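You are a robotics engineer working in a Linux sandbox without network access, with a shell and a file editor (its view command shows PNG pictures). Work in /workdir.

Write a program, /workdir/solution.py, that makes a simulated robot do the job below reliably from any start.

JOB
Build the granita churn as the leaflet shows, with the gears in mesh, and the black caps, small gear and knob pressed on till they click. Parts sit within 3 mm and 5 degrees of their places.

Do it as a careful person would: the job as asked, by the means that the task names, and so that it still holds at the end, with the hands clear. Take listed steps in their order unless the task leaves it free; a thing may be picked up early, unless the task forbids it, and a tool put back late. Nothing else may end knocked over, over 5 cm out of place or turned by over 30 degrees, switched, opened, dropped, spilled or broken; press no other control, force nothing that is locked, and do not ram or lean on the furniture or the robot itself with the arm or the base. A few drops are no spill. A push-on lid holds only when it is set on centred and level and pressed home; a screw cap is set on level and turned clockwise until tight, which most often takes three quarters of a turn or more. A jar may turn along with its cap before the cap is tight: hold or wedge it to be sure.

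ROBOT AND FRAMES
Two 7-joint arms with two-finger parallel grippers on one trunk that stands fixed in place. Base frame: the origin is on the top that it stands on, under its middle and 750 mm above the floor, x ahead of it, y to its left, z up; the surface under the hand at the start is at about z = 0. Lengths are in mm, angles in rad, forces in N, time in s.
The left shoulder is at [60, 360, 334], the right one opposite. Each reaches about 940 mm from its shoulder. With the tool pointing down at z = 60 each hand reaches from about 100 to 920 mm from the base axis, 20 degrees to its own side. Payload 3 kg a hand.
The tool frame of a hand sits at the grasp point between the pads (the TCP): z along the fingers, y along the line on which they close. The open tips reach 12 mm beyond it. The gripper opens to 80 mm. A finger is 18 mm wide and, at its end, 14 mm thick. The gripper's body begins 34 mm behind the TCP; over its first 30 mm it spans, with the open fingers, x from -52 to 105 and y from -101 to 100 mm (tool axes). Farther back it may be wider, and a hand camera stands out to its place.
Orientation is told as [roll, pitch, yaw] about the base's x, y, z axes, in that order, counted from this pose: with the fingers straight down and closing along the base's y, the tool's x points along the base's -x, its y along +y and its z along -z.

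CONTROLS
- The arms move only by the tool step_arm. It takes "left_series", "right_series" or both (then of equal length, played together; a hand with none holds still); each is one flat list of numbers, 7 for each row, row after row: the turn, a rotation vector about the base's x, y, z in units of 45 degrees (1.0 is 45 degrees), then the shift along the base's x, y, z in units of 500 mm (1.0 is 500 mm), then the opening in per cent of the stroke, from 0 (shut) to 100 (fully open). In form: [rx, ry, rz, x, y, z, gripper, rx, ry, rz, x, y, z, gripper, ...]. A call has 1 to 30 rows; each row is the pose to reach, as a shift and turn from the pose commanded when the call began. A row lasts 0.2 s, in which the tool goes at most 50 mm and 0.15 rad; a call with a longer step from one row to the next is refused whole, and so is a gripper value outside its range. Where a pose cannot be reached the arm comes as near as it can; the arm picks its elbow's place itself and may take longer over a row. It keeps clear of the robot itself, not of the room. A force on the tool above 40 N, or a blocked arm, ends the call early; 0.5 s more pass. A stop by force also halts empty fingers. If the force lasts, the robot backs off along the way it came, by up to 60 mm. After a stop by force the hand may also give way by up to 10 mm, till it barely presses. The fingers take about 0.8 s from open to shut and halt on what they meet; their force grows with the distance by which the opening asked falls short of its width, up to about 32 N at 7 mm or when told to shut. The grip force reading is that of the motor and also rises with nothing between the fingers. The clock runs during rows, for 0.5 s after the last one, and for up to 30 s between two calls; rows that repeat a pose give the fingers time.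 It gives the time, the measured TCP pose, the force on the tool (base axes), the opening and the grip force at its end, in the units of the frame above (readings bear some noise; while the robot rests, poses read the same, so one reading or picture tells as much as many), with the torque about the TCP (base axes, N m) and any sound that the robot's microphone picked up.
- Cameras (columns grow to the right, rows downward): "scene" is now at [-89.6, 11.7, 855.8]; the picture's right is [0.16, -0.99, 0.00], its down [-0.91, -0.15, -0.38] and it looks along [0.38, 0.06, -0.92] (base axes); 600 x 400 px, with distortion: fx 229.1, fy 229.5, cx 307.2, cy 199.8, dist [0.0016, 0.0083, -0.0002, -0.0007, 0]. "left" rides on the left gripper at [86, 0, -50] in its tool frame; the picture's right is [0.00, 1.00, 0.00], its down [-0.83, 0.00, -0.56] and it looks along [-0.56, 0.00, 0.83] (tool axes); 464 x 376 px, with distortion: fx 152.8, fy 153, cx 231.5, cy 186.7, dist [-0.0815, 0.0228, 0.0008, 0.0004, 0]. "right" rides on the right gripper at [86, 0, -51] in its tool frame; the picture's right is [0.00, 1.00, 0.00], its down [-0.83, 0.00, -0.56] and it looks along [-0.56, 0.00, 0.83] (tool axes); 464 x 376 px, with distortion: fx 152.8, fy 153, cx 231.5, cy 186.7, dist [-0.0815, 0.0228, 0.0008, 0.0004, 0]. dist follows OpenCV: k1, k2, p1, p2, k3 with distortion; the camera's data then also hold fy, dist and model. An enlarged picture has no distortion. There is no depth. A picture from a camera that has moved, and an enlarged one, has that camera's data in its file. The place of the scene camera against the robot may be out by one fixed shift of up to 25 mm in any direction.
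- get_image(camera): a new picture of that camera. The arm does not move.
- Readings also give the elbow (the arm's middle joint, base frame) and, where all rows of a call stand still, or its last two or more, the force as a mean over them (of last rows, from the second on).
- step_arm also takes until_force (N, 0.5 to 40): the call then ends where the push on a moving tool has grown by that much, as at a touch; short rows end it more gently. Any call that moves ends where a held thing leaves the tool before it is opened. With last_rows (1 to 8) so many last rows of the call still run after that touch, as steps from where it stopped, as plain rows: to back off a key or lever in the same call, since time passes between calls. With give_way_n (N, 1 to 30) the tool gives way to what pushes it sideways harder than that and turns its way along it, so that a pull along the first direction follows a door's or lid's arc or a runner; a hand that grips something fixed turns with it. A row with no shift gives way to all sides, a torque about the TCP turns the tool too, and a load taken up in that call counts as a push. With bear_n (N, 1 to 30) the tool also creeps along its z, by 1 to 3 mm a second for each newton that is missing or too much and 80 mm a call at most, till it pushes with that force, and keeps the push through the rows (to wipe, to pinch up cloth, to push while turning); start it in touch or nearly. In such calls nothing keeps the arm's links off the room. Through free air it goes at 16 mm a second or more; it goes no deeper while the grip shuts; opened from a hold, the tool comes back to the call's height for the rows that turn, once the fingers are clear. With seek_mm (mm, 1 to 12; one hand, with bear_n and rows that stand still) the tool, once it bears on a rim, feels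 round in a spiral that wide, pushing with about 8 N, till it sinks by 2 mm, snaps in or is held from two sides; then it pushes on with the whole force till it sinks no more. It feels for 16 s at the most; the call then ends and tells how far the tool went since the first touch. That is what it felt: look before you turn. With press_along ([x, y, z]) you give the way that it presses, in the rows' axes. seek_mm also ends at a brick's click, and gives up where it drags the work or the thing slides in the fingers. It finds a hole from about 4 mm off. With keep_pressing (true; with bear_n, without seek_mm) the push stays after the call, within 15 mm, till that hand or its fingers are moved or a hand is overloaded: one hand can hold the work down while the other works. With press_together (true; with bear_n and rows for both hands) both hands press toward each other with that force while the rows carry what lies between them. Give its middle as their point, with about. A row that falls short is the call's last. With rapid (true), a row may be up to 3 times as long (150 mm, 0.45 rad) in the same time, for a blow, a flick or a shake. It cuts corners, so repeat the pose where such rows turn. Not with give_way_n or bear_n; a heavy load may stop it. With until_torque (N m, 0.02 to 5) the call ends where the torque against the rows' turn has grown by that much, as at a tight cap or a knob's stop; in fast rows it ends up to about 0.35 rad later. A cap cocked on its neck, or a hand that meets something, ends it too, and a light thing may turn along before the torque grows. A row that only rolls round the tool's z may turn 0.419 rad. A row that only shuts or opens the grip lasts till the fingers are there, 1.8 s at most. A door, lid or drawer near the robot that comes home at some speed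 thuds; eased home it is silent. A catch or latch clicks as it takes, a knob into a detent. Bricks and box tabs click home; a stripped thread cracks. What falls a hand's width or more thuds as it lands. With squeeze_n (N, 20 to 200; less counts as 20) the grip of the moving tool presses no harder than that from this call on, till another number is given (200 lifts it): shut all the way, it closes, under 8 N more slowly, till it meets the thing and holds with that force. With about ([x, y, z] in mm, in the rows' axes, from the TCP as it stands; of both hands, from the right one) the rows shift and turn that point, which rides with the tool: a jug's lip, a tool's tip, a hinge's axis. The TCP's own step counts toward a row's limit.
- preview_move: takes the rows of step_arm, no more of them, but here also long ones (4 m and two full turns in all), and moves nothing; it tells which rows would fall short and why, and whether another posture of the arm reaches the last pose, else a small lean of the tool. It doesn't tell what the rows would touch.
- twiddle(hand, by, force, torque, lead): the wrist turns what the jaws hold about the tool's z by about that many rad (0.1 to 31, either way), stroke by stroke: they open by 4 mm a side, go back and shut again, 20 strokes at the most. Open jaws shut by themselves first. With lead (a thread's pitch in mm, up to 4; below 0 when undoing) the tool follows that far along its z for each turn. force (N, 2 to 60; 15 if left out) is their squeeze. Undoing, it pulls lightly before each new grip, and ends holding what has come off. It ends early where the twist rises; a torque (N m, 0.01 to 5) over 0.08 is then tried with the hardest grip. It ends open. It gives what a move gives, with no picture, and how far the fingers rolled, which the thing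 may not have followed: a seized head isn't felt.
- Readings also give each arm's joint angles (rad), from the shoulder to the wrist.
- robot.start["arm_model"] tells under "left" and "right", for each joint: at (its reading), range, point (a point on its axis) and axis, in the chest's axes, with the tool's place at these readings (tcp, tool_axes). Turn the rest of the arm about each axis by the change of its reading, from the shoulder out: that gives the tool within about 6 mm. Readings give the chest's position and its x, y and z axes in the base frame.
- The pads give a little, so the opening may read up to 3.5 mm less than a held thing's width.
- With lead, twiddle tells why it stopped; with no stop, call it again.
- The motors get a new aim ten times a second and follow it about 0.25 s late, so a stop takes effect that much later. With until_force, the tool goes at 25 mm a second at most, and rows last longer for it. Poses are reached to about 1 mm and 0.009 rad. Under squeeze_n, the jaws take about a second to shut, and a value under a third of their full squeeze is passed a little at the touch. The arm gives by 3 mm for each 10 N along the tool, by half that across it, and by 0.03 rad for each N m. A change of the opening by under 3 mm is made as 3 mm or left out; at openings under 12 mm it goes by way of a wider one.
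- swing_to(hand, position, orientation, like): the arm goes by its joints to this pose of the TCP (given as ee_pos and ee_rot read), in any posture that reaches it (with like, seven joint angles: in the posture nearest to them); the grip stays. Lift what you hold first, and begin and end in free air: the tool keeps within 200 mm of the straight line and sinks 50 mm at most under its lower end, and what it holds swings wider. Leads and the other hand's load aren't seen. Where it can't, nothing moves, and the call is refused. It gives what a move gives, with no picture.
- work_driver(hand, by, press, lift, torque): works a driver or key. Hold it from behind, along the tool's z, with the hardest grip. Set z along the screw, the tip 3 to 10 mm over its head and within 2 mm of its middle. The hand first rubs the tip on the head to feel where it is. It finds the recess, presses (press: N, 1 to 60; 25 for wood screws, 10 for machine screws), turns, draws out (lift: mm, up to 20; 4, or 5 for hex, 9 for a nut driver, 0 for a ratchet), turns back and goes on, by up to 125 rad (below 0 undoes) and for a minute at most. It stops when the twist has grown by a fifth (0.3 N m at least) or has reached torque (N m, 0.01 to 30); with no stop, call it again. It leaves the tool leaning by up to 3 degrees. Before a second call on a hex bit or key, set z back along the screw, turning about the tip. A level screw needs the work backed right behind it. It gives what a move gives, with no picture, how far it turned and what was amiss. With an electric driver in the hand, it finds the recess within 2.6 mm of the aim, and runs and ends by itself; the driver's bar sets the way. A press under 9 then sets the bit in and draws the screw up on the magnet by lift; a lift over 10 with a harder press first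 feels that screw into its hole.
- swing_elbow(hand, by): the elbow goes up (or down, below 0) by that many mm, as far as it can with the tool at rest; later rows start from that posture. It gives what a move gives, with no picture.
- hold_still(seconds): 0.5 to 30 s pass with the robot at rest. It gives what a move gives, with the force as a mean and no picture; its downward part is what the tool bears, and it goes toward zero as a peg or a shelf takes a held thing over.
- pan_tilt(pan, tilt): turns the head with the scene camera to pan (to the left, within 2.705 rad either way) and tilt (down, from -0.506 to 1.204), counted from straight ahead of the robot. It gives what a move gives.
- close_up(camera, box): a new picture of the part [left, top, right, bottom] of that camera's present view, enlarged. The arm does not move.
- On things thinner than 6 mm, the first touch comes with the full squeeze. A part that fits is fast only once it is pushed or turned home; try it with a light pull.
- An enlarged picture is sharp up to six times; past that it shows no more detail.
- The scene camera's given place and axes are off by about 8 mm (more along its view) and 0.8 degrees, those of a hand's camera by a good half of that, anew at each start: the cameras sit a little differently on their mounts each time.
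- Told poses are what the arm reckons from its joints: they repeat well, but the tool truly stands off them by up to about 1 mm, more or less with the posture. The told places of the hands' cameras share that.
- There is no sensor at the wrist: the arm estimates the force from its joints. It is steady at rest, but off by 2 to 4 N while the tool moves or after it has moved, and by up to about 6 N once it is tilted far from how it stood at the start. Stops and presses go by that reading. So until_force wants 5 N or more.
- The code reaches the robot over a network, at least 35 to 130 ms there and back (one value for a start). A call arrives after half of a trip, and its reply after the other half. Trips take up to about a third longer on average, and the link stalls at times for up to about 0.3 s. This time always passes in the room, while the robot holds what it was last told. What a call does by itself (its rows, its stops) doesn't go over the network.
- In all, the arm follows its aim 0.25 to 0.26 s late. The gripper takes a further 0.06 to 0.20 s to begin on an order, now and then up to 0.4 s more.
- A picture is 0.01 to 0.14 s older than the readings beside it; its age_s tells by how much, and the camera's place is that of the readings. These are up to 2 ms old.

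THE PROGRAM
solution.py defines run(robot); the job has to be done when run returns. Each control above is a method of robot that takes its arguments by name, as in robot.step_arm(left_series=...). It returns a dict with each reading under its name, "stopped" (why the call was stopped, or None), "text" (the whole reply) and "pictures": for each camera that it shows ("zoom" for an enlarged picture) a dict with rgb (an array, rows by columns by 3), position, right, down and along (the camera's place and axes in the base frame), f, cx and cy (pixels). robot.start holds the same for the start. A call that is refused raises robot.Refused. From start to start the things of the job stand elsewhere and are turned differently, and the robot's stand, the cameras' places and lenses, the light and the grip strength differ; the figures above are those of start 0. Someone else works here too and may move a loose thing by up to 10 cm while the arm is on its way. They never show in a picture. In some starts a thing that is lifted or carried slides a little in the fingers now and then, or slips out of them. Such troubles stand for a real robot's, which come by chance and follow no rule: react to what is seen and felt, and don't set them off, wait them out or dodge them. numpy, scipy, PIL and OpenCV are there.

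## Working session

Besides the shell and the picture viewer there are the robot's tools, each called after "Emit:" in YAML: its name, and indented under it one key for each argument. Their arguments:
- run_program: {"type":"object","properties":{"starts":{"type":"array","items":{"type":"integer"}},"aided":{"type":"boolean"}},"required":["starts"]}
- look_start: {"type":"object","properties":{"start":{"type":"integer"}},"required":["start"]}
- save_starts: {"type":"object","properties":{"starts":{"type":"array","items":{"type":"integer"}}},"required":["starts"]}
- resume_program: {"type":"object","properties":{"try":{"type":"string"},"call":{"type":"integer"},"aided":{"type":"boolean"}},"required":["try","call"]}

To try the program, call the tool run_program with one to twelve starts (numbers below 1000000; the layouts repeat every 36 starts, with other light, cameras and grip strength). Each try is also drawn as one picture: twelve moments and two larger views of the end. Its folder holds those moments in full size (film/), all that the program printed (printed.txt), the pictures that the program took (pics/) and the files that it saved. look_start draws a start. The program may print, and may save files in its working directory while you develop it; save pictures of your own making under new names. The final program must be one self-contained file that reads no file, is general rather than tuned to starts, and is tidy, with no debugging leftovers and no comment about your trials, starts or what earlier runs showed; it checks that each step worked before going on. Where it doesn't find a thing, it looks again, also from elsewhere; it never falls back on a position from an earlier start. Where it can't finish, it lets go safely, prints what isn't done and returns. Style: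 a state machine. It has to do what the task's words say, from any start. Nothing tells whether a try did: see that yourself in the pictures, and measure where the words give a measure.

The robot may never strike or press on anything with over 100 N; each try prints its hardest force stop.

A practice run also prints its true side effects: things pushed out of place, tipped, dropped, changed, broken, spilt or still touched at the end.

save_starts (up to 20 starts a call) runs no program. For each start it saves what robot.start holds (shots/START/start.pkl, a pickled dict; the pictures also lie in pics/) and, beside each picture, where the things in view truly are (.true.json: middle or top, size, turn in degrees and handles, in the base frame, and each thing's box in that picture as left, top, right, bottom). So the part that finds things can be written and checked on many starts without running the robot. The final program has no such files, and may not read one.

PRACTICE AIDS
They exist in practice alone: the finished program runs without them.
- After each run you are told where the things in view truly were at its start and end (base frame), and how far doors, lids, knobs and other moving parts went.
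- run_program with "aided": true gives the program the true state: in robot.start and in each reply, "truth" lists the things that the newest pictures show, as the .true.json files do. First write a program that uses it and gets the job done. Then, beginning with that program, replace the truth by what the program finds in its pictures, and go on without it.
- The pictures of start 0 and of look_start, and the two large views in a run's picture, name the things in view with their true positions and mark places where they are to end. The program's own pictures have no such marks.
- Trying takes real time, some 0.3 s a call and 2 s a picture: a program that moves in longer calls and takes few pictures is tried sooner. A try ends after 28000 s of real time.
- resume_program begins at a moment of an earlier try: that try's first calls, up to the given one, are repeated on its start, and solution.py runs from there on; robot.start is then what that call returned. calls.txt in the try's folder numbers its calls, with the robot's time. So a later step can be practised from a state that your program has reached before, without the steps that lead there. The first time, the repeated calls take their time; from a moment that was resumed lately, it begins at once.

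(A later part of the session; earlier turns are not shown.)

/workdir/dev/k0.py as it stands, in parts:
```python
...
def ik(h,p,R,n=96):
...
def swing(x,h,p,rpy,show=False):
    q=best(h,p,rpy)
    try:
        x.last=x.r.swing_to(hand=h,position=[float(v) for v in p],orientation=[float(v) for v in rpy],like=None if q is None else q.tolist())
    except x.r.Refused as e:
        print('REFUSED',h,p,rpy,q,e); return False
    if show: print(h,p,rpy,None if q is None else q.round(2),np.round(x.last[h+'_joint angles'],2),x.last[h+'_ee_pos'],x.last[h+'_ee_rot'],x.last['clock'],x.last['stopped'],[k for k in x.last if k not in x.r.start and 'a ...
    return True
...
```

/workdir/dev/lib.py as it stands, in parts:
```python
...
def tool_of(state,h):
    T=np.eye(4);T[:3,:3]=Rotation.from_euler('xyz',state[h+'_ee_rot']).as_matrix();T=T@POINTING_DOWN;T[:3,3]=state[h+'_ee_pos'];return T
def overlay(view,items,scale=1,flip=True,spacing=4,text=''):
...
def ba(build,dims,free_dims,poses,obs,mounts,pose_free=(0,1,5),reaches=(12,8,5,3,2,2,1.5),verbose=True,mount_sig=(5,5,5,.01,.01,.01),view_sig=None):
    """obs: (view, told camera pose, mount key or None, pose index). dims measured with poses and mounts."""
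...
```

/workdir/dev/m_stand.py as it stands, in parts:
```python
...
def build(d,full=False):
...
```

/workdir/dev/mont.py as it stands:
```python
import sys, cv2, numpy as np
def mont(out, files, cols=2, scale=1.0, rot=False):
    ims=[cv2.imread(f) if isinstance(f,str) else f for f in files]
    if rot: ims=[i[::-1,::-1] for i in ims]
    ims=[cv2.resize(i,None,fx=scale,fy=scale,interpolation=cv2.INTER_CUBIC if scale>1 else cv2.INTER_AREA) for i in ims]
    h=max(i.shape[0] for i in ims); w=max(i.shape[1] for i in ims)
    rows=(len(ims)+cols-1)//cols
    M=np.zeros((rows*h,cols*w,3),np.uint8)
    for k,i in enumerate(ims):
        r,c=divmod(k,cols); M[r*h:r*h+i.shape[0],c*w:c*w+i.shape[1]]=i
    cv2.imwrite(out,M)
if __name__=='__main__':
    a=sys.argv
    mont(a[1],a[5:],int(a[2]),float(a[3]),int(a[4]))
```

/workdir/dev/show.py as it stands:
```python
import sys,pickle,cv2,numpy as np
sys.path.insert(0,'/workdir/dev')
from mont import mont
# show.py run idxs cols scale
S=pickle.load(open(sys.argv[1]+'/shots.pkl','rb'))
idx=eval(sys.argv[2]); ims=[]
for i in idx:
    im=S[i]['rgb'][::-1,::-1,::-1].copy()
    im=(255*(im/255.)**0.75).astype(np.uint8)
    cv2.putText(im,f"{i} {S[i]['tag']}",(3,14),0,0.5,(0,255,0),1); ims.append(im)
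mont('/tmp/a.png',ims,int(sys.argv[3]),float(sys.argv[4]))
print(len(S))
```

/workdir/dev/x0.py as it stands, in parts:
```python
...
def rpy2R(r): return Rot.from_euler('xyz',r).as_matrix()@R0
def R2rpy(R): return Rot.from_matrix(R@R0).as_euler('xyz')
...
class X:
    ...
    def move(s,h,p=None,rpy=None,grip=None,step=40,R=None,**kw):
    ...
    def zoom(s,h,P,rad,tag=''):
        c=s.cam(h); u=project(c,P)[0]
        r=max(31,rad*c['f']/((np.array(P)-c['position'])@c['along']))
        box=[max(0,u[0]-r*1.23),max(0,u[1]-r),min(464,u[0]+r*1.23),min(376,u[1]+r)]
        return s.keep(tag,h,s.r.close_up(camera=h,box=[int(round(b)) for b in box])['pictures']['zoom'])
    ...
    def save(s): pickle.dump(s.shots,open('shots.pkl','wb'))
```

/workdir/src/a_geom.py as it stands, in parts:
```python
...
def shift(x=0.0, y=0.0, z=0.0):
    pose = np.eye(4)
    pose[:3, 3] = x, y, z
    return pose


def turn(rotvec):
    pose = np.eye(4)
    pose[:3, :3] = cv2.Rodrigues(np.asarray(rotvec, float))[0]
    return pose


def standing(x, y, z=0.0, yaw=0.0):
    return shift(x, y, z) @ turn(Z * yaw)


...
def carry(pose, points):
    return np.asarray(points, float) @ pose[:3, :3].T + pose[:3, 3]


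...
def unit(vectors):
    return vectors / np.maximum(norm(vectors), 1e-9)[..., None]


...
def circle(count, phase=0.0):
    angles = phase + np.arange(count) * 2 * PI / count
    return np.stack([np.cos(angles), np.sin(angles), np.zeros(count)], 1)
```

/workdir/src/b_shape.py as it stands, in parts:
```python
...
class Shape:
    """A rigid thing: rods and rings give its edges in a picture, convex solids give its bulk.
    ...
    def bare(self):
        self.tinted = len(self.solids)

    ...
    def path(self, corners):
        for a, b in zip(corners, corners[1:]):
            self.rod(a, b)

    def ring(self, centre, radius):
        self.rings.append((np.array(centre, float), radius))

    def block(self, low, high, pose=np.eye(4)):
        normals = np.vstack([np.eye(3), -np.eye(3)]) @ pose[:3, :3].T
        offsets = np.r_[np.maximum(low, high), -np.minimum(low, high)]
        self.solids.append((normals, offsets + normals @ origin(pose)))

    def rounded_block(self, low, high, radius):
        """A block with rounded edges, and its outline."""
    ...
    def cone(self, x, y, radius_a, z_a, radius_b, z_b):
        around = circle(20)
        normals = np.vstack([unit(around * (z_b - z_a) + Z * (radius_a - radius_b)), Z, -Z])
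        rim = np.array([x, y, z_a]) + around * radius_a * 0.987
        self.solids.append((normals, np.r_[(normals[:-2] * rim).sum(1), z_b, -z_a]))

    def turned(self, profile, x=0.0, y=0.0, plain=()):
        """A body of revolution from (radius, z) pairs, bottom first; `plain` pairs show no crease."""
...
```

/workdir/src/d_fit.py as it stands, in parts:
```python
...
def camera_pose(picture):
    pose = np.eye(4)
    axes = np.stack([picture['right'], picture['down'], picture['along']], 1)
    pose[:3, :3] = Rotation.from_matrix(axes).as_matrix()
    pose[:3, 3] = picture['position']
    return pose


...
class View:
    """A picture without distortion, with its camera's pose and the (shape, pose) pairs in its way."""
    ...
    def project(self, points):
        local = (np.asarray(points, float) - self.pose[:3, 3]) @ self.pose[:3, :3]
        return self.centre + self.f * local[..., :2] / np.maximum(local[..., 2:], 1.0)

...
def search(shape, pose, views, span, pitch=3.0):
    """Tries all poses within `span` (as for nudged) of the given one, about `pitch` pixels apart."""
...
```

View /tmp/a.png

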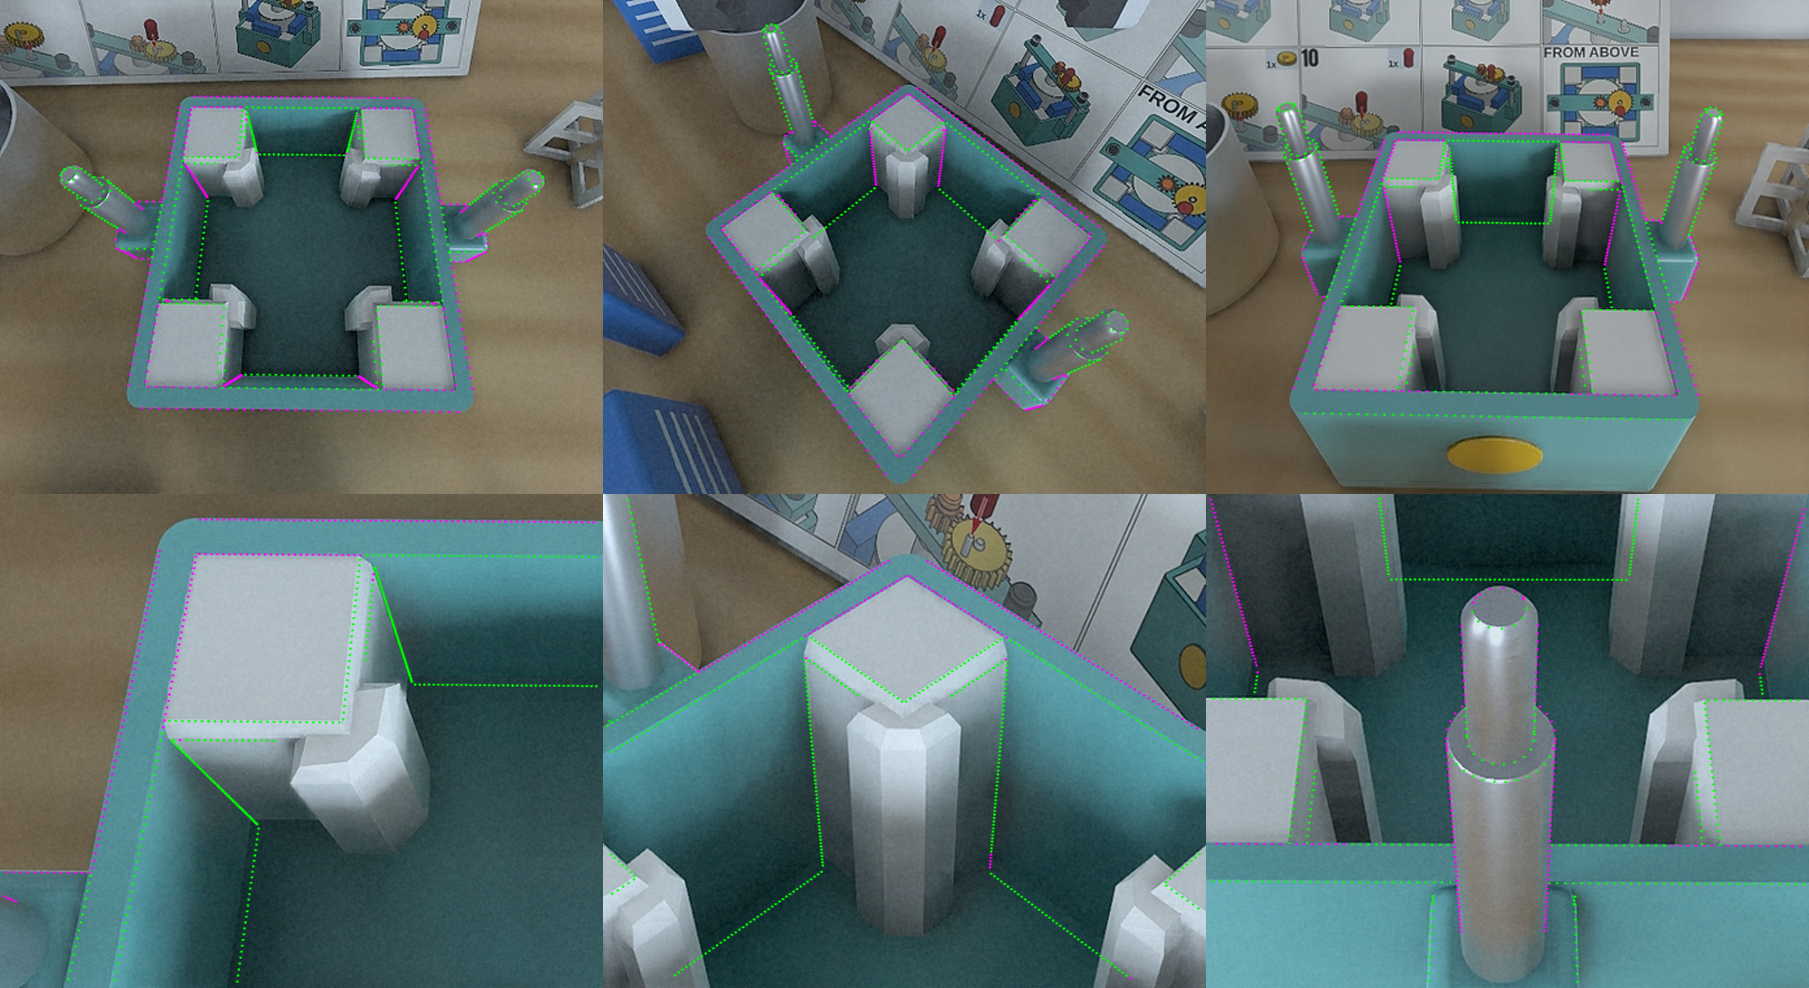

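```bash
cd /workdir
cat > dev/m_parts.py <<'EOF'
from lib import *
S4=pickle.load(open('/workdir/runs/004_start0/shots.pkl','rb'));S5=pickle.load(open('/workdir/runs/005_start0/shots.pkl','rb'))
M=pickle.load(open('mounts0.pkl','rb'))
ims=[]
def run(name,build,d,free,pose,shots,pf=(0,1),span=(3,3,0,0,0,0),show=(0,1),reaches=(14,10,8,5,4,3,2,2),vs=(.3,.3,.3,.001,.001,.001)):
    V=[View(s,camera_pose(s)@M[s['cam']]) for s in shots]
    obs=[(v,camera_pose(s),s['cam'],0) for v,s in zip(V,shots)]
    pose=search(build(d),pose,V,np.array(span,float))
    print('==',name)
    d,P,_=ba(build,d,free,[pose],obs,M,pose_free=pf,reaches=reaches,mount_sig=None,view_sig=vs)
    for k in show: ims.append(overlay(V[k],[(build(d),P[0])],1.0,text=name,spacing=6))
    return d,P[0]
def cap(d):
    s=Shape((-1,0,0));s.turned([(d['r'],0),(d['r'],d['z1']),(d['r2'],d['z2'])]);return s
def teeth(s,n,root,tip,half,h,drop):
    for k in range(n):
        T=turn(Z*2*PI*k/n)
        s.rod(carry(T,(tip,0,drop)),carry(T,(tip,0,h-drop)))
        for sg in(1,-1): s.rod(carry(T,(root+.5,sg*half,h-drop)),carry(T,(tip,sg*0.3,h-drop)))
        N=np.vstack([unit(np.array([[half-.3,tip-root,0],[half-.3,root-tip,0]])),X,-X,Z,-Z])
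        C=np.array([(x,y,z) for x,y in((root-1,half),(root-1,-half),(root,half),(root,-half),(tip,.3),(tip,-.3)) for z in(drop,h-drop)])
        s.solids.append((N@T[:3,:3].T,(N@C.T).max(1)))
def sgear(d):
    s=Shape((0,1,0.3));s.turned([(d['root'],0),(d['root'],d['h'])],plain=(0,1));s.turned([(d['r'],d['h']),(d['r'],d['z1']),(d['r2'],d['z2'])],plain=(0,));teeth(s,12,d['root'],d['tip'],d['half'],d['h'],d['drop']);return s
def lgear(d):
    s=Shape((0.3,0,1));s.turned([(d['root'],0),(d['root'],d['h'])],plain=(0,));s.ring((0,0,d['h']),d['bore']);teeth(s,24,d['root'],d['tip'],d['half'],d['h'],d['drop']);s.bare()
    s.turned([(d['pr'],d['h']),(d['pr'],d['pz1']),(d['pr2'],d['pz'])],d['px'],d['py'],plain=(1,));return s
def pack(d):
    s=Shape((0,-0.5,-1));s.rounded_block((-d['l'],-d['t'],0),(d['l'],d['t'],d['h']),d['r']);return s
def can(d):
    s=Shape();s.turned([(d['rb'],0),(d['r'],d['h'])]);s.ring((0,0,d['h']),d['ri']);return s
def bridge(d):
    s=Shape((0,-1,-.2));s.rounded_block((-d['l'],-d['w'],0),(d['l'],d['w'],d['h']),d['r']);s.bare()
    s.ring((0,0,d['h']),d['h0']);s.ring((85,0,d['h']),d['h1']);s.ring((-85,0,d['h']),d['h1'])
    s.turned([(d['cr'],d['h']),(d['cr'],d['cz'])],d['px'],0,plain=(0,));s.turned([(d['pr'],d['cz']),(d['pr'],d['pz1']),(d['pr2'],d['pz'])],d['px'],0,plain=(1,));return s
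def paddle(d):
    s=Shape();s.turned([(d['r'],d['h']),(d['r'],d['z1']),(d['r2'],d['z1']),(d['r2'],d['z2']),(d['r3'],d['z3'])],plain=(0,3));s.cone(0,0,5,0,5,d['h'])
    for k in range(4):
        T=turn(Z*k*PI/2);t=d['t'];R=d['R'];h=d['h']
        s.block((R-7,-t,0),(R,t,h),T);s.block((0,-t,h-7),(R,t,h),T);s.block((0,-t,0),(R,t,7),T)
        for y in(t,-t): s.path(carry(T,[(6,y,h),(R,y,h),(R,y,4)]));s.path(carry(T,[(6,y,0),(R-3,y,0)]))
    return s
def knob(d):
    s=Shape((0,1,0));s.turned([(d['r0'],0),(d['r1'],d['z1']),(d['r2'],d['z2']),(d['r3'],d['z3'])],plain=(1,2));return s
if __name__=='__main__':
    d=dict(r=10,z1=16,r2=8,z2=18);run('cap',cap,d,list(d),standing(221,-106),[S5[30],S5[29],S4[9]],show=(0,))
    d=dict(root=9.5,tip=13.5,half=1.3,h=10,drop=1,r=8,z1=20.5,r2=6.5,z2=22);run('sgear',sgear,d,list(d),standing(351,-253,0,np.radians(113)),S4[0:3],pf=(0,1,5),span=(2,2,0,0,0,.26))
    d=dict(root=21.5,tip=25.5,half=1.3,h=10,drop=1,bore=4.3,pr=3,pr2=2,pz1=24,pz=26,px=0,py=-16);run('lgear',lgear,d,list(d),standing(233,-217,0,np.radians(-87)),[S5[31],S5[32],S4[6]],pf=(0,1,5),span=(2,2,0,0,0,.1),show=(0,2))
    d=dict(l=33,t=10,h=94,r=2.5);run('pack',pack,d,list(d),standing(402,329,0,np.radians(159)),S5[26:29],pf=(0,1,5),show=(2,))
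    d=dict(rb=42,r=42,h=105,ri=40);run('can',can,d,list(d),standing(433,212),S5[24:26],show=(1,))
    d=dict(l=99,w=15,h=8,r=.7,h0=5.5,h1=4.8,cr=7,cz=9,px=36,pr=4,pr2=2.8,pz1=24,pz=26);run('bridge',bridge,d,list(d),standing(147,20,0,np.radians(-114)),[S5[34],S4[29],S5[33],S4[30]],pf=(0,1,5))
    d=dict(r=5,h=80,z1=134,r2=4,z2=147,r3=2.8,z3=149,t=1.5,R=37);run('paddle',paddle,d,list(d),standing(455,-192,0,np.radians(-15)),S4[11:17],pf=(0,1,5),show=(2,3))
    d=dict(r0=8,r1=8,z1=15,r2=9.5,z2=28,r3=6.5,z3=33)
    p=standing(276,-315,8.6,np.radians(-19))@turn(-Y*np.radians(87))@shift(z=-16.5);run('knob',knob,d,list(d),p,S4[3:5],pf=(1,2,3),span=(0,2,2,.1,0,0),show=(0,))
    mont('/tmp/a.png',ims,4)
EOF
cd dev; python3 m_parts.py | grep -v "view rms"
```

```text
== cap
dims {'r': (9.96, 0.02), 'z1': (16.79, 0.1), 'r2': (7.98, 0.02), 'z2': (18.81, 0.1)}
support [0.81, 0.85, 0.81] mad 0.207
pose [ 221.16 -106.05    0.  ] [0. 0. 0.]
== sgear
dims {'root': (9.16, 0.13), 'tip': (13.71, 0.02), 'half': (1.17, 0.06), 'h': (10.43, 1.0), 'drop': (0.57, 1.0), 'r': (8.51, 0.02), 'z1': (21.02, 0.1), 'r2': (6.99, 0.02), 'z2': (22.54, 0.1)}
support [0.82, 0.78, 0.78] mad 0.249
pose [ 351.47 -252.94    0.  ] [  0.     0.   110.62]
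== lgear
dims {'root': (21.84, 0.03), 'tip': (25.91, 0.03), 'half': (1.45, 0.06), 'h': (10.59, 0.1), 'drop': (1.18, 0.07), 'bore': (4.47, 0.05), 'pr': (2.92, 0.04), 'pr2': (2.02, 0.07), 'pz1': (25.3, 0.35), 'pz': (26.93, 0.1), 'px': (-1.11, 0.07), 'py': (-15.77, 0.05)}
support [0.37, 0.38, 0.8] mad 0.487
pose [ 233.58 -216.65    0.  ] [  0.     0.   -80.05]
== pack
dims {'l': (33.12, 0.06), 't': (10.05, 0.03), 'h': (95.28, 0.23), 'r': (4.63, 0.34)}
support [1.0, 0.99, 1.0] mad 0.166
pose [402.58 328.34   0.  ] [  0.     0.   158.76]
== can
dims {'rb': (41.98, 0.12), 'r': (42.0, 0.05), 'h': (105.52, 0.14), 'ri': (39.87, 0.05)}
support [0.93, 0.85] mad 0.154
pose [432.62 211.74   0.  ] [0. 0. 0.]
== bridge
dims {'l': (99.31, 0.12), 'w': (15.06, 0.01), 'h': (9.31, 0.06), 'r': (0.0, 0.01), 'h0': (5.8, 0.04), 'h1': (4.44, 0.2), 'cr': (8.07, 0.02), 'cz': (10.44, 0.12), 'px': (36.9, 0.06), 'pr': (4.0, 0.03), 'pr2': (2.83, 0.05), 'pz1': (24.54, 1.41), 'pz': (25.7, 0.2)}
support [0.98, 0.96, 0.99, 1.0] mad 0.137
pose [146.58  20.06   0.  ] [   0.     0.  -113.5]
== paddle
dims {'r': (5.01, 0.02), 'h': (78.31, 0.16), 'z1': (135.26, 0.11), 'r2': (4.03, 0.04), 'z2': (147.87, 0.44), 'r3': (2.79, 0.06), 'z3': (149.72, 0.11), 't': (1.57, 0.02), 'R': (37.41, 0.05)}
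support [0.94, 0.9, 0.93, 0.84, 0.93, 0.87] mad 0.239
pose [ 455.19 -191.49    0.  ] [  0.     0.   -14.98]
== knob
dims {'r0': (8.49, 0.04), 'r1': (8.38, 0.05), 'z1': (14.46, 0.77), 'r2': (9.46, 0.05), 'z2': (28.61, 0.21), 'r3': (6.18, 0.07), 'z3': (33.21, 0.06)}
support [0.92, 0.94] mad 0.222
pose [ 291.9  -320.55    7.72] [ -0.37 -87.   -19.  ]
```

View /tmp/a.png

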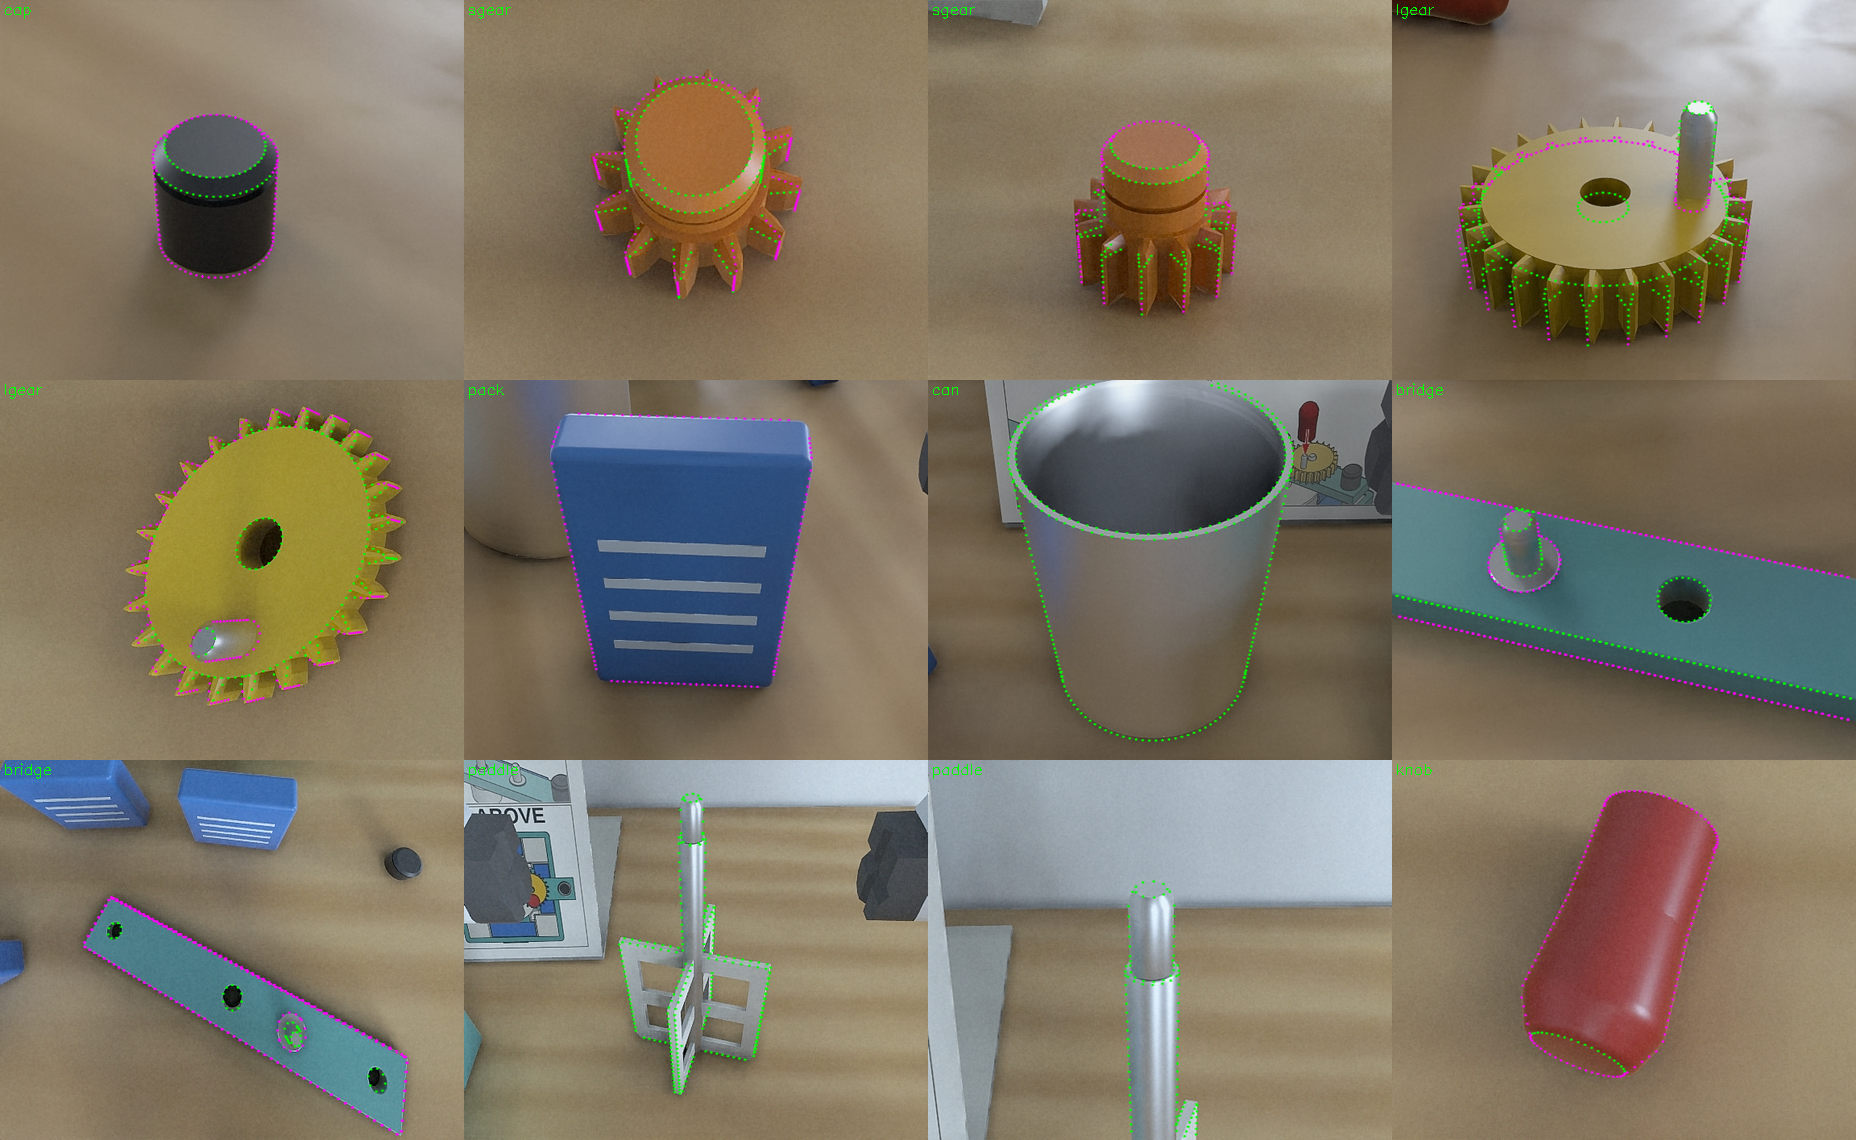

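```bash
cd /workdir/dev; cat > m2.py <<'EOF'
from m_parts import *
d=dict(root=21.8,tip=25.9,half=1.3,h=12.6,drop=1,bore=4.5,pr=3,pr2=2,pz1=25,pz=26.6,px=0,py=-16);run('lgear',lgear,d,list(d),standing(233.5,-216.7,0,np.radians(-87)),[S5[31],S5[32],S4[6]],pf=(0,1,5),span=(1,1,0,0,0,.1),show=(0,),reaches=(6,5,4,3,2,2))
d=dict(root=9.7,tip=13.7,half=1.3,h=12.6,drop=1,r=8.5,z1=21,r2=7,z2=22.5);run('sgear',sgear,d,list(d),standing(351.5,-253,0,np.radians(110.6)),S4[0:3],pf=(0,1,5),span=(1,1,0,0,0,.1),show=(1,),reaches=(6,5,4,3,2,2))
def grid(i,plane,off,lim,scale=1.5):
    s=S5[i];v=View(s,camera_pose(s)@M['left']);T=tool_of(s['state'],'right')
    im=cv2.resize((255*(v.rgb[:,:,::-1]/255.)**0.6).astype(np.uint8),None,fx=scale,fy=scale,interpolation=cv2.INTER_CUBIC)[::-1,::-1].copy()
    H,W=im.shape[:2]
    def px(a,z):
        u=(v.project(carry(T,(a,off,z) if plane=='x' else (off,a,z)))+.5)*scale-.5;return int(W-1-u[0]),int(H-1-u[1])
    for a in range(lim[0],lim[1]+1,10):
        for z in range(-110,21,10):
            cv2.circle(im,px(a,z),2 if a%50==0 and z%50==0 else 1,(0,0,255) if a%50==0 or z%50==0 else (0,255,0),-1)
    cv2.circle(im,px(0,0),5,(0,0,255),1);return im
mont('/tmp/a.png',[grid(1,'x',0,(-70,120)),grid(4,'y',0,(-110,110)),grid(5,'y',0,(-80,80))]+ims,3)
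EOF
python3 m2.py | grep -v "view rms"
```

```text
== lgear
dims {'root': (21.63, 0.02), 'tip': (25.69, 0.02), 'half': (1.03, 0.05), 'h': (12.86, 0.09), 'drop': (0.73, 0.04), 'bore': (4.4, 0.03), 'pr': (3.04, 0.04), 'pr2': (2.01, 0.08), 'pz1': (24.85, 0.49), 'pz': (26.2, 0.12), 'px': (-0.49, 0.11), 'py': (-15.77, 0.05)}
support [0.8, 0.74, 0.73] mad 0.303
pose [ 233.29 -217.6     0.  ] [  0.    0.  -80.5]
== sgear
dims {'root': (9.65, 0.07), 'tip': (13.7, 0.02), 'half': (1.5, 0.06), 'h': (12.59, 1.0), 'drop': (1.01, 1.0), 'r': (8.51, 0.02), 'z1': (21.02, 0.1), 'r2': (6.98, 0.02), 'z2': (22.54, 0.1)}
support [0.81, 0.82, 0.83] mad 0.223
pose [ 351.47 -252.94    0.  ] [  0.     0.   110.66]
```

View /tmp/a.png

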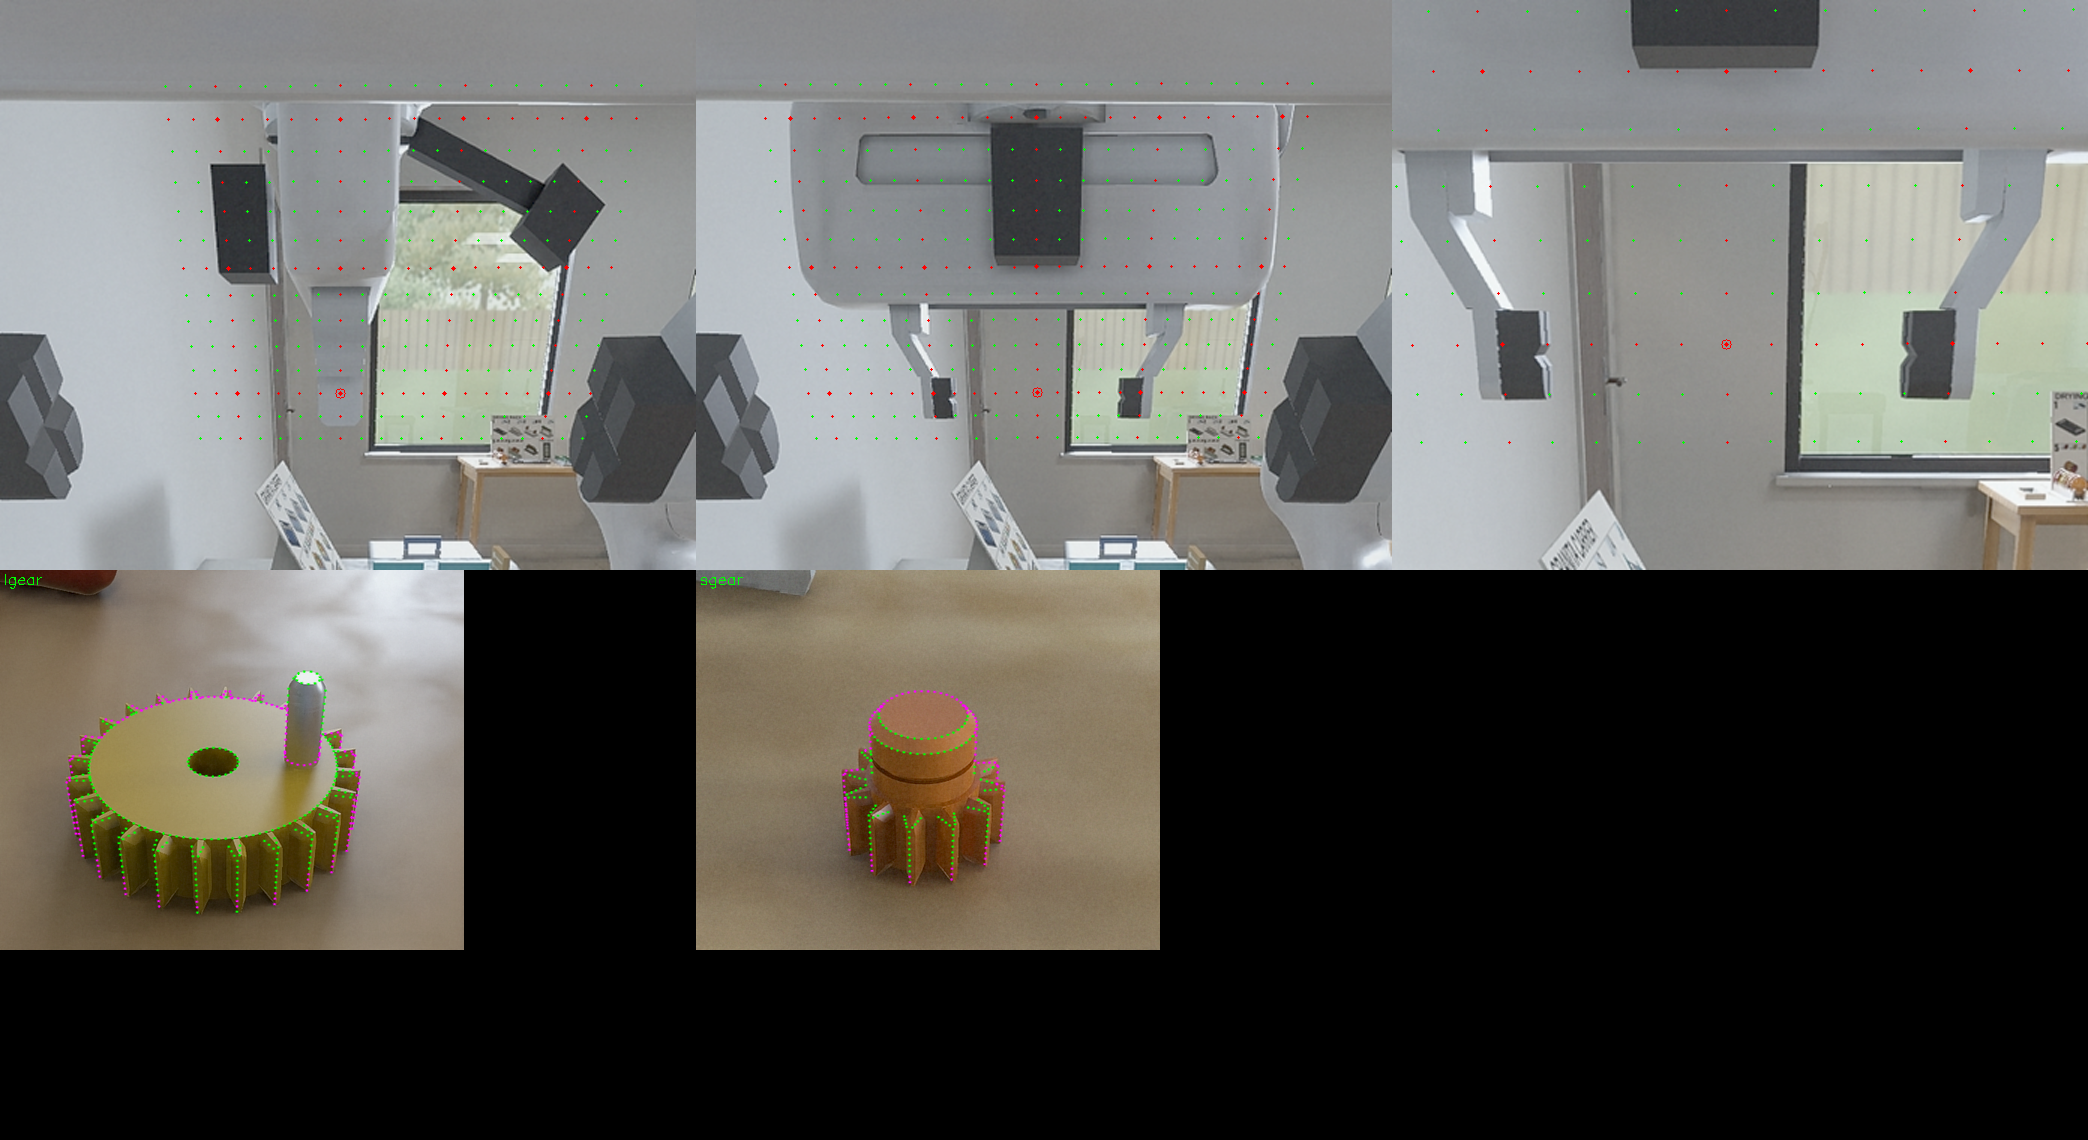

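```bash
cd /workdir
cat > solution.py <<'EOF'
import sys,time; sys.path.insert(0,'/workdir/dev')
from k0 import *
def run(robot):
    x=X(robot); h='left'; np.set_printoptions(precision=2,suppress=True,linewidth=200)
    swing(x,'right',[150,-850,450],[0,0,-1.4])
    swing(x,h,[330,60,260],[0,0,-0.5])
    cmd=np.array([330,60,260.])
    def report(tag,pic=False):
        s=''
        if pic:
            r=robot.close_up(camera=h,box=[200,150,260,200]); c=r['pictures']['zoom']; m=x.mount[h]
            R=np.stack([c[k] for k in('right','down','along')],1)@np.stack([m[k] for k in('right','down','along')],1).T
            s=f" cam {c['position']-R@m['position']-cmd} {(R2rpy(R)-[0,0,-.5])*1000}"
            if tag=='start': print(r.keys(), robot.get_image(camera=h).keys())
        print(tag,np.array(x.last[h+'_ee_pos'])-cmd,(np.array(x.last[h+'_ee_rot'])-[0,0,-.5])*1000,x.last[h+'_force'],s)
    report('start',1)
    for i in range(2): x.last=robot.hold_still(seconds=0.5); report('hold',1)
    for d in ([0.3,0,0],[0.3,0,0],[0.3,0,0],[0,-0.5,0],[0,-0.5,0],[0,0,-20],[0,0,-20],[-1,0,0],[0,0,-40],[0,0,40],[30,0,0],[0,0,0]):
        t=time.time();x.last=robot.step_arm(left_series=[0,0,0]+[v/500 for v in d]+[100]); cmd=cmd+d; report(f'{d} {time.time()-t:.2f}',1)
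        if d[2]: x.last=robot.hold_still(seconds=0.5); report('  hold',1)
    t=time.time();x.last=robot.step_arm(left_series=[0,0,0,0,0,-40/500,100],until_force=6); cmd=cmd+[0,0,-40]; report(f'guard {time.time()-t:.2f}',1)
    t=time.time();robot.hold_still(seconds=10); print('10 s take',time.time()-t)
    print(robot.preview_move(left_series=[0,0,0,-300/500,0,0,100]))
    print(robot.preview_move(left_series=[0,0,0,0,0,0.1,100]))
    Q=[204,337,14]
    x.move(h,[330,60,260])
    for p,yaw in (([330,200,130],-0.8),([300,180,70],2.0-np.pi)):
        swing(x,h,p[:2]+[260],[0,0,yaw]); print(p)
    for p,yaw in (([330,230,200],2.0),([365,310,160],0)):
        Q2=ik(h,p,rpy2R([0,0,yaw])); print(len(Q2))
    x.save()
EOF
cat > /tmp/p.py <<'EOF'
s=open('/workdir/solution.py').read()
a=s.index("    for p,yaw in (([330,200");b=s.index("    x.save()")
s=s[:a]+'''    swing(x,h,[420,340,260],[0,0,0]); x.move(h,[400,337,260],[0,0.6,0]); t=time.time(); x.zoom(h,Q,55,'lid'); print('pic',time.time()-t)
    x.move(h,[300,100,260],[0,0,0]); x.move(h,[250,130,230],[0,0,0.9]); x.zoom(h,Q,55,'lid')
    x.move(h,[270,180,150],[0,0,1.2]); x.zoom(h,Q,55,'lid')
'''+s[b:]
open('/workdir/solution.py','w').write(s)
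EOF
python3 /tmp/p.py
```

```text
(no output)
```

Emit:
run_program:
  starts: [0]

```text
start 0: the program ran to its end; ended at 44 s after 54 calls; force stops 0; side effects: none; picture: runs/006_start0/film.png
truly, at the start (base frame, mm): churn stand middle [391.0, 16.0, 82.0], turned -91.0 degrees; chiller pack middle [246.0, 17.0, 47.0], turned -96.0 degrees; chiller pack middle [402.0, 329.0, 47.0], turned 159.0 degrees; chiller pack middle [260.0, 122.0, 47.0], turned -88.0 degrees; chiller pack middle [153.0, 188.0, 47.0], turned 117.0 degrees; freezing can middle [433.0, 212.0, 53.0], turned 134.0 degrees; churn paddle middle [455.0, -192.0, 75.0], turned -15.0 degrees; can lid middle [204.0, 337.0, 14.0], turned 14.0 degrees; gear bridge middle [147.0, 20.0, 13.0], turned -114.0 degrees; large gear middle [233.0, -217.0, 13.0], turned -87.0 degrees; locking cap middle [221.0, -106.0, 9.0], turned -68.0 degrees; locking cap middle [55.0, -239.0, 9.0], turned -131.0 degrees; small gear middle [351.0, -253.0, 11.0], turned 113.0 degrees; crank knob middle [276.0, -315.0, 9.0], turned -19.0 degrees; leaflet middle [621.0, 86.0, 133.0], turned -89.0 degrees; granita pot middle [280.0, -565.0, 28.0], turned -90.0 degrees
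truly, at the end (base frame, mm): churn stand middle [391.0, 16.0, 82.0], turned -91.0 degrees; chiller pack middle [246.0, 17.0, 47.0], turned -96.0 degrees; chiller pack middle [402.0, 329.0, 47.0], turned 159.0 degrees; chiller pack middle [260.0, 122.0, 47.0], turned -88.0 degrees; chiller pack middle [153.0, 188.0, 47.0], turned 117.0 degrees; freezing can middle [433.0, 212.0, 53.0], turned 134.0 degrees; churn paddle middle [455.0, -192.0, 75.0], turned -15.0 degrees; can lid middle [204.0, 337.0, 14.0], turned 14.0 degrees; gear bridge middle [147.0, 20.0, 13.0], turned -114.0 degrees; large gear middle [233.0, -217.0, 13.0], turned -87.0 degrees; locking cap middle [221.0, -106.0, 9.0], turned -68.0 degrees; locking cap middle [55.0, -239.0, 9.0], turned -131.0 degrees; small gear middle [351.0, -253.0, 11.0], turned 113.0 degrees; crank knob middle [276.0, -315.0, 9.0], turned -19.0 degrees; oak stave middle [300.0, 464.0, 47.0], turned -90.0 degrees; oak stave middle [340.0, 464.0, 47.0], turned -90.0 degrees
dict_keys(['stopped', 'text', '7.56 times; it has an f, cx and cy of its own', 'pictures']) dict_keys(['stopped', 'text', 'taken', 'pictures'])
start [-0.6  0.2 -0.1] [4. 0. 3.] [-0.5, -1.9, -1.0]  cam [-0.09 -0.02 -0.03] [2.24 1.52 2.48]
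hold [0.  0.1 0. ] [2. 4. 4.] [-0.4, -1.8, -1.0]  cam [ 0.3  -0.01  0.06] [1.61 2.69 3.95]
hold [0.  0.2 0. ] [2. 4. 4.] [-0.3, -1.9, -1.1]  cam [ 0.3  -0.01  0.07] [1.63 2.68 3.87]
[0.3, 0, 0] 0.27 [-0.3  0.1  0. ] [2. 4. 4.] [-0.3, -1.8, -1.1]  cam [-0.   -0.01  0.07] [1.61 2.67 3.95]
[0.3, 0, 0] 0.23 [-0.6  0.1  0. ] [2. 4. 4.] [-0.4, -1.9, -1.0]  cam [-0.3  -0.01  0.07] [1.61 2.67 3.95]
[0.3, 0, 0] 0.24 [0.1 0.2 0.1] [2. 4. 4.] [-0.9, -2.1, -1.2]  cam [ 0.38  0.2  -0.07] [1.61 3.2  3.92]
[0, -0.5, 0] 0.23 [ 0.3 -0.2  0.1] [2. 4. 4.] [-0.6, -2.1, -1.1]  cam [ 0.6  -0.62  0.09] [2.02 2.48 3.65]
[0, -0.5, 0] 0.25 [0.3 0.4 0. ] [2. 4. 4.] [-0.6, -1.9, -1.0]  cam [ 0.6  -0.01 -0.01] [2.   2.47 3.71]
[0, 0, -20] 0.28 [-0.3 -0.1  0.3] [2. 4. 4.] [-0.9, -1.5, -0.9]  cam [-0.02 -0.15  0.2 ] [1.7  2.41 3.37]
  hold [-0.2  0.2  0. ] [2. 4. 4.] [-1.1, -1.6, -1.0]  cam [-0.01  0.07  0.1 ] [1.7  2.39 3.59]
[0, 0, -20] 0.28 [-0.2  0.1  0.1] [2. 4. 4.] [-1.5, -1.6, -0.1]  cam [-0.12  0.12 -0.08] [2.   3.25 3.91]
  hold [-0.2  0.1  0.4] [2. 4. 4.] [-1.5, -1.6, -0.1]  cam [-0.11  0.09  0.06] [2.01 2.74 3.73]
[-1, 0, 0] 0.22 [-0.2 -0.3  0.3] [2. 4. 4.] [-1.0, -2.2, 0.3]  cam [-0.1  -0.43  0.3 ] [1.83 2.4  3.63]
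[0, 0, -40] 0.26 [ 0.1  0.4 -0.2] [2. 4. 4.] [-1.2, -3.2, 1.4]  cam [ 0.38  0.23 -0.19] [1.9  3.38 4.  ]
  hold [-0.   0.4  0. ] [2. 4. 4.] [-1.2, -3.4, 1.4]  cam [ 0.3   0.3  -0.13] [1.92 2.67 3.9 ]
[0, 0, 40] 0.25 [-0.2 -0.2 -0.3] [2. 2. 4.] [-0.3, -2.2, 0.2]  cam [ 0.12 -0.24 -0.46] [1.83 1.94 3.51]
  hold [-0.2 -0.2 -0.6] [2. 4. 4.] [-0.2, -2.2, 0.3]  cam [ 0.17 -0.32 -0.65] [1.93 2.93 3.45]
[30, 0, 0] 0.26 [-0.1  0.1 -0.7] [2. 5. 4.] [-1.7, 0.1, 0.9]  cam [ 0.21  0.11 -0.48] [1.51 4.41 3.7 ]
[0, 0, 0] 0.22 [-0.3  0.  -0.4] [2. 4. 4.] [-1.7, 0.0, 0.9]  cam [-0.1  -0.01 -0.51] [1.69 2.53 3.93]
guard 0.61 [-0.1  0.4 -0.3] [2. 4. 4.] [-1.7, -1.2, 1.3]  cam [ 0.09  0.   -0.36] [1.72 3.03 3.99]
10 s take 2.185065507888794
{'stopped': None, 'text': 'every row is in reach', 'every row is in reach': '', 'pictures': {}}
{'stopped': None, 'text': 'every row is in reach', 'every row is in reach': '', 'pictures': {}}
pic 0.5927720069885254
```

```bash
cd /workdir; R=$(ls -d runs/* | tail -1); echo $R; cut -c1-330 $R/printed.txt; python3 dev/show.py $R "range(0,3)" 3 1
```

```text
runs/006_start0
dict_keys(['stopped', 'text', '7.56 times; it has an f, cx and cy of its own', 'pictures']) dict_keys(['stopped', 'text', 'taken', 'pictures'])
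start [-0.6  0.2 -0.1] [4. 0. 3.] [-0.5, -1.9, -1.0]  cam [-0.09 -0.02 -0.03] [2.24 1.52 2.48]
hold [0.  0.1 0. ] [2. 4. 4.] [-0.4, -1.8, -1.0]  cam [ 0.3  -0.01  0.06] [1.61 2.69 3.95]
hold [0.  0.2 0. ] [2. 4. 4.] [-0.3, -1.9, -1.1]  cam [ 0.3  -0.01  0.07] [1.63 2.68 3.87]
[0.3, 0, 0] 0.27 [-0.3  0.1  0. ] [2. 4. 4.] [-0.3, -1.8, -1.1]  cam [-0.   -0.01  0.07] [1.61 2.67 3.95]
[0.3, 0, 0] 0.23 [-0.6  0.1  0. ] [2. 4. 4.] [-0.4, -1.9, -1.0]  cam [-0.3  -0.01  0.07] [1.61 2.67 3.95]
[0.3, 0, 0] 0.24 [0.1 0.2 0.1] [2. 4. 4.] [-0.9, -2.1, -1.2]  cam [ 0.38  0.2  -0.07] [1.61 3.2  3.92]
[0, -0.5, 0] 0.23 [ 0.3 -0.2  0.1] [2. 4. 4.] [-0.6, -2.1, -1.1]  cam [ 0.6  -0.62  0.09] [2.02 2.48 3.65]
[0, -0.5, 0] 0.25 [0.3 0.4 0. ] [2. 4. 4.] [-0.6, -1.9, -1.0]  cam [ 0.6  -0.01 -0.01] [2.   2.47 3.71]
[0, 0, -20] 0.28 [-0.3 -0.1  0.3] [2. 4. 4.] [-0.9, -1.5, -0.9]  cam [-0.02 -0.15  0.2 ] [1.7  2.41 3.37]
  hold [-0.2  0.2  0. ] [2. 4. 4.] [-1.1, -1.6, -1.0]  cam [-0.01  0.07  0.1 ] [1.7  2.39 3.59]
[0, 0, -20] 0.28 [-0.2  0.1  0.1] [2. 4. 4.] [-1.5, -1.6, -0.1]  cam [-0.12  0.12 -0.08] [2.   3.25 3.91]
  hold [-0.2  0.1  0.4] [2. 4. 4.] [-1.5, -1.6, -0.1]  cam [-0.11  0.09  0.06] [2.01 2.74 3.73]
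[-1, 0, 0] 0.22 [-0.2 -0.3  0.3] [2. 4. 4.] [-1.0, -2.2, 0.3]  cam [-0.1  -0.43  0.3 ] [1.83 2.4  3.63]
[0, 0, -40] 0.26 [ 0.1  0.4 -0.2] [2. 4. 4.] [-1.2, -3.2, 1.4]  cam [ 0.38  0.23 -0.19] [1.9  3.38 4.  ]
  hold [-0.   0.4  0. ] [2. 4. 4.] [-1.2, -3.4, 1.4]  cam [ 0.3   0.3  -0.13] [1.92 2.67 3.9 ]
[0, 0, 40] 0.25 [-0.2 -0.2 -0.3] [2. 2. 4.] [-0.3, -2.2, 0.2]  cam [ 0.12 -0.24 -0.46] [1.83 1.94 3.51]
  hold [-0.2 -0.2 -0.6] [2. 4. 4.] [-0.2, -2.2, 0.3]  cam [ 0.17 -0.32 -0.65] [1.93 2.93 3.45]
[30, 0, 0] 0.26 [-0.1  0.1 -0.7] [2. 5. 4.] [-1.7, 0.1, 0.9]  cam [ 0.21  0.11 -0.48] [1.51 4.41 3.7 ]
[0, 0, 0] 0.22 [-0.3  0.  -0.4] [2. 4. 4.] [-1.7, 0.0, 0.9]  cam [-0.1  -0.01 -0.51] [1.69 2.53 3.93]
guard 0.61 [-0.1  0.4 -0.3] [2. 4. 4.] [-1.7, -1.2, 1.3]  cam [ 0.09  0.   -0.36] [1.72 3.03 3.99]
10 s take 2.185065507888794
{'stopped': None, 'text': 'every row is in reach', 'every row is in reach': '', 'pictures': {}}
{'stopped': None, 'text': 'every row is in reach', 'every row is in reach': '', 'pictures': {}}
pic 0.5927720069885254
3
```

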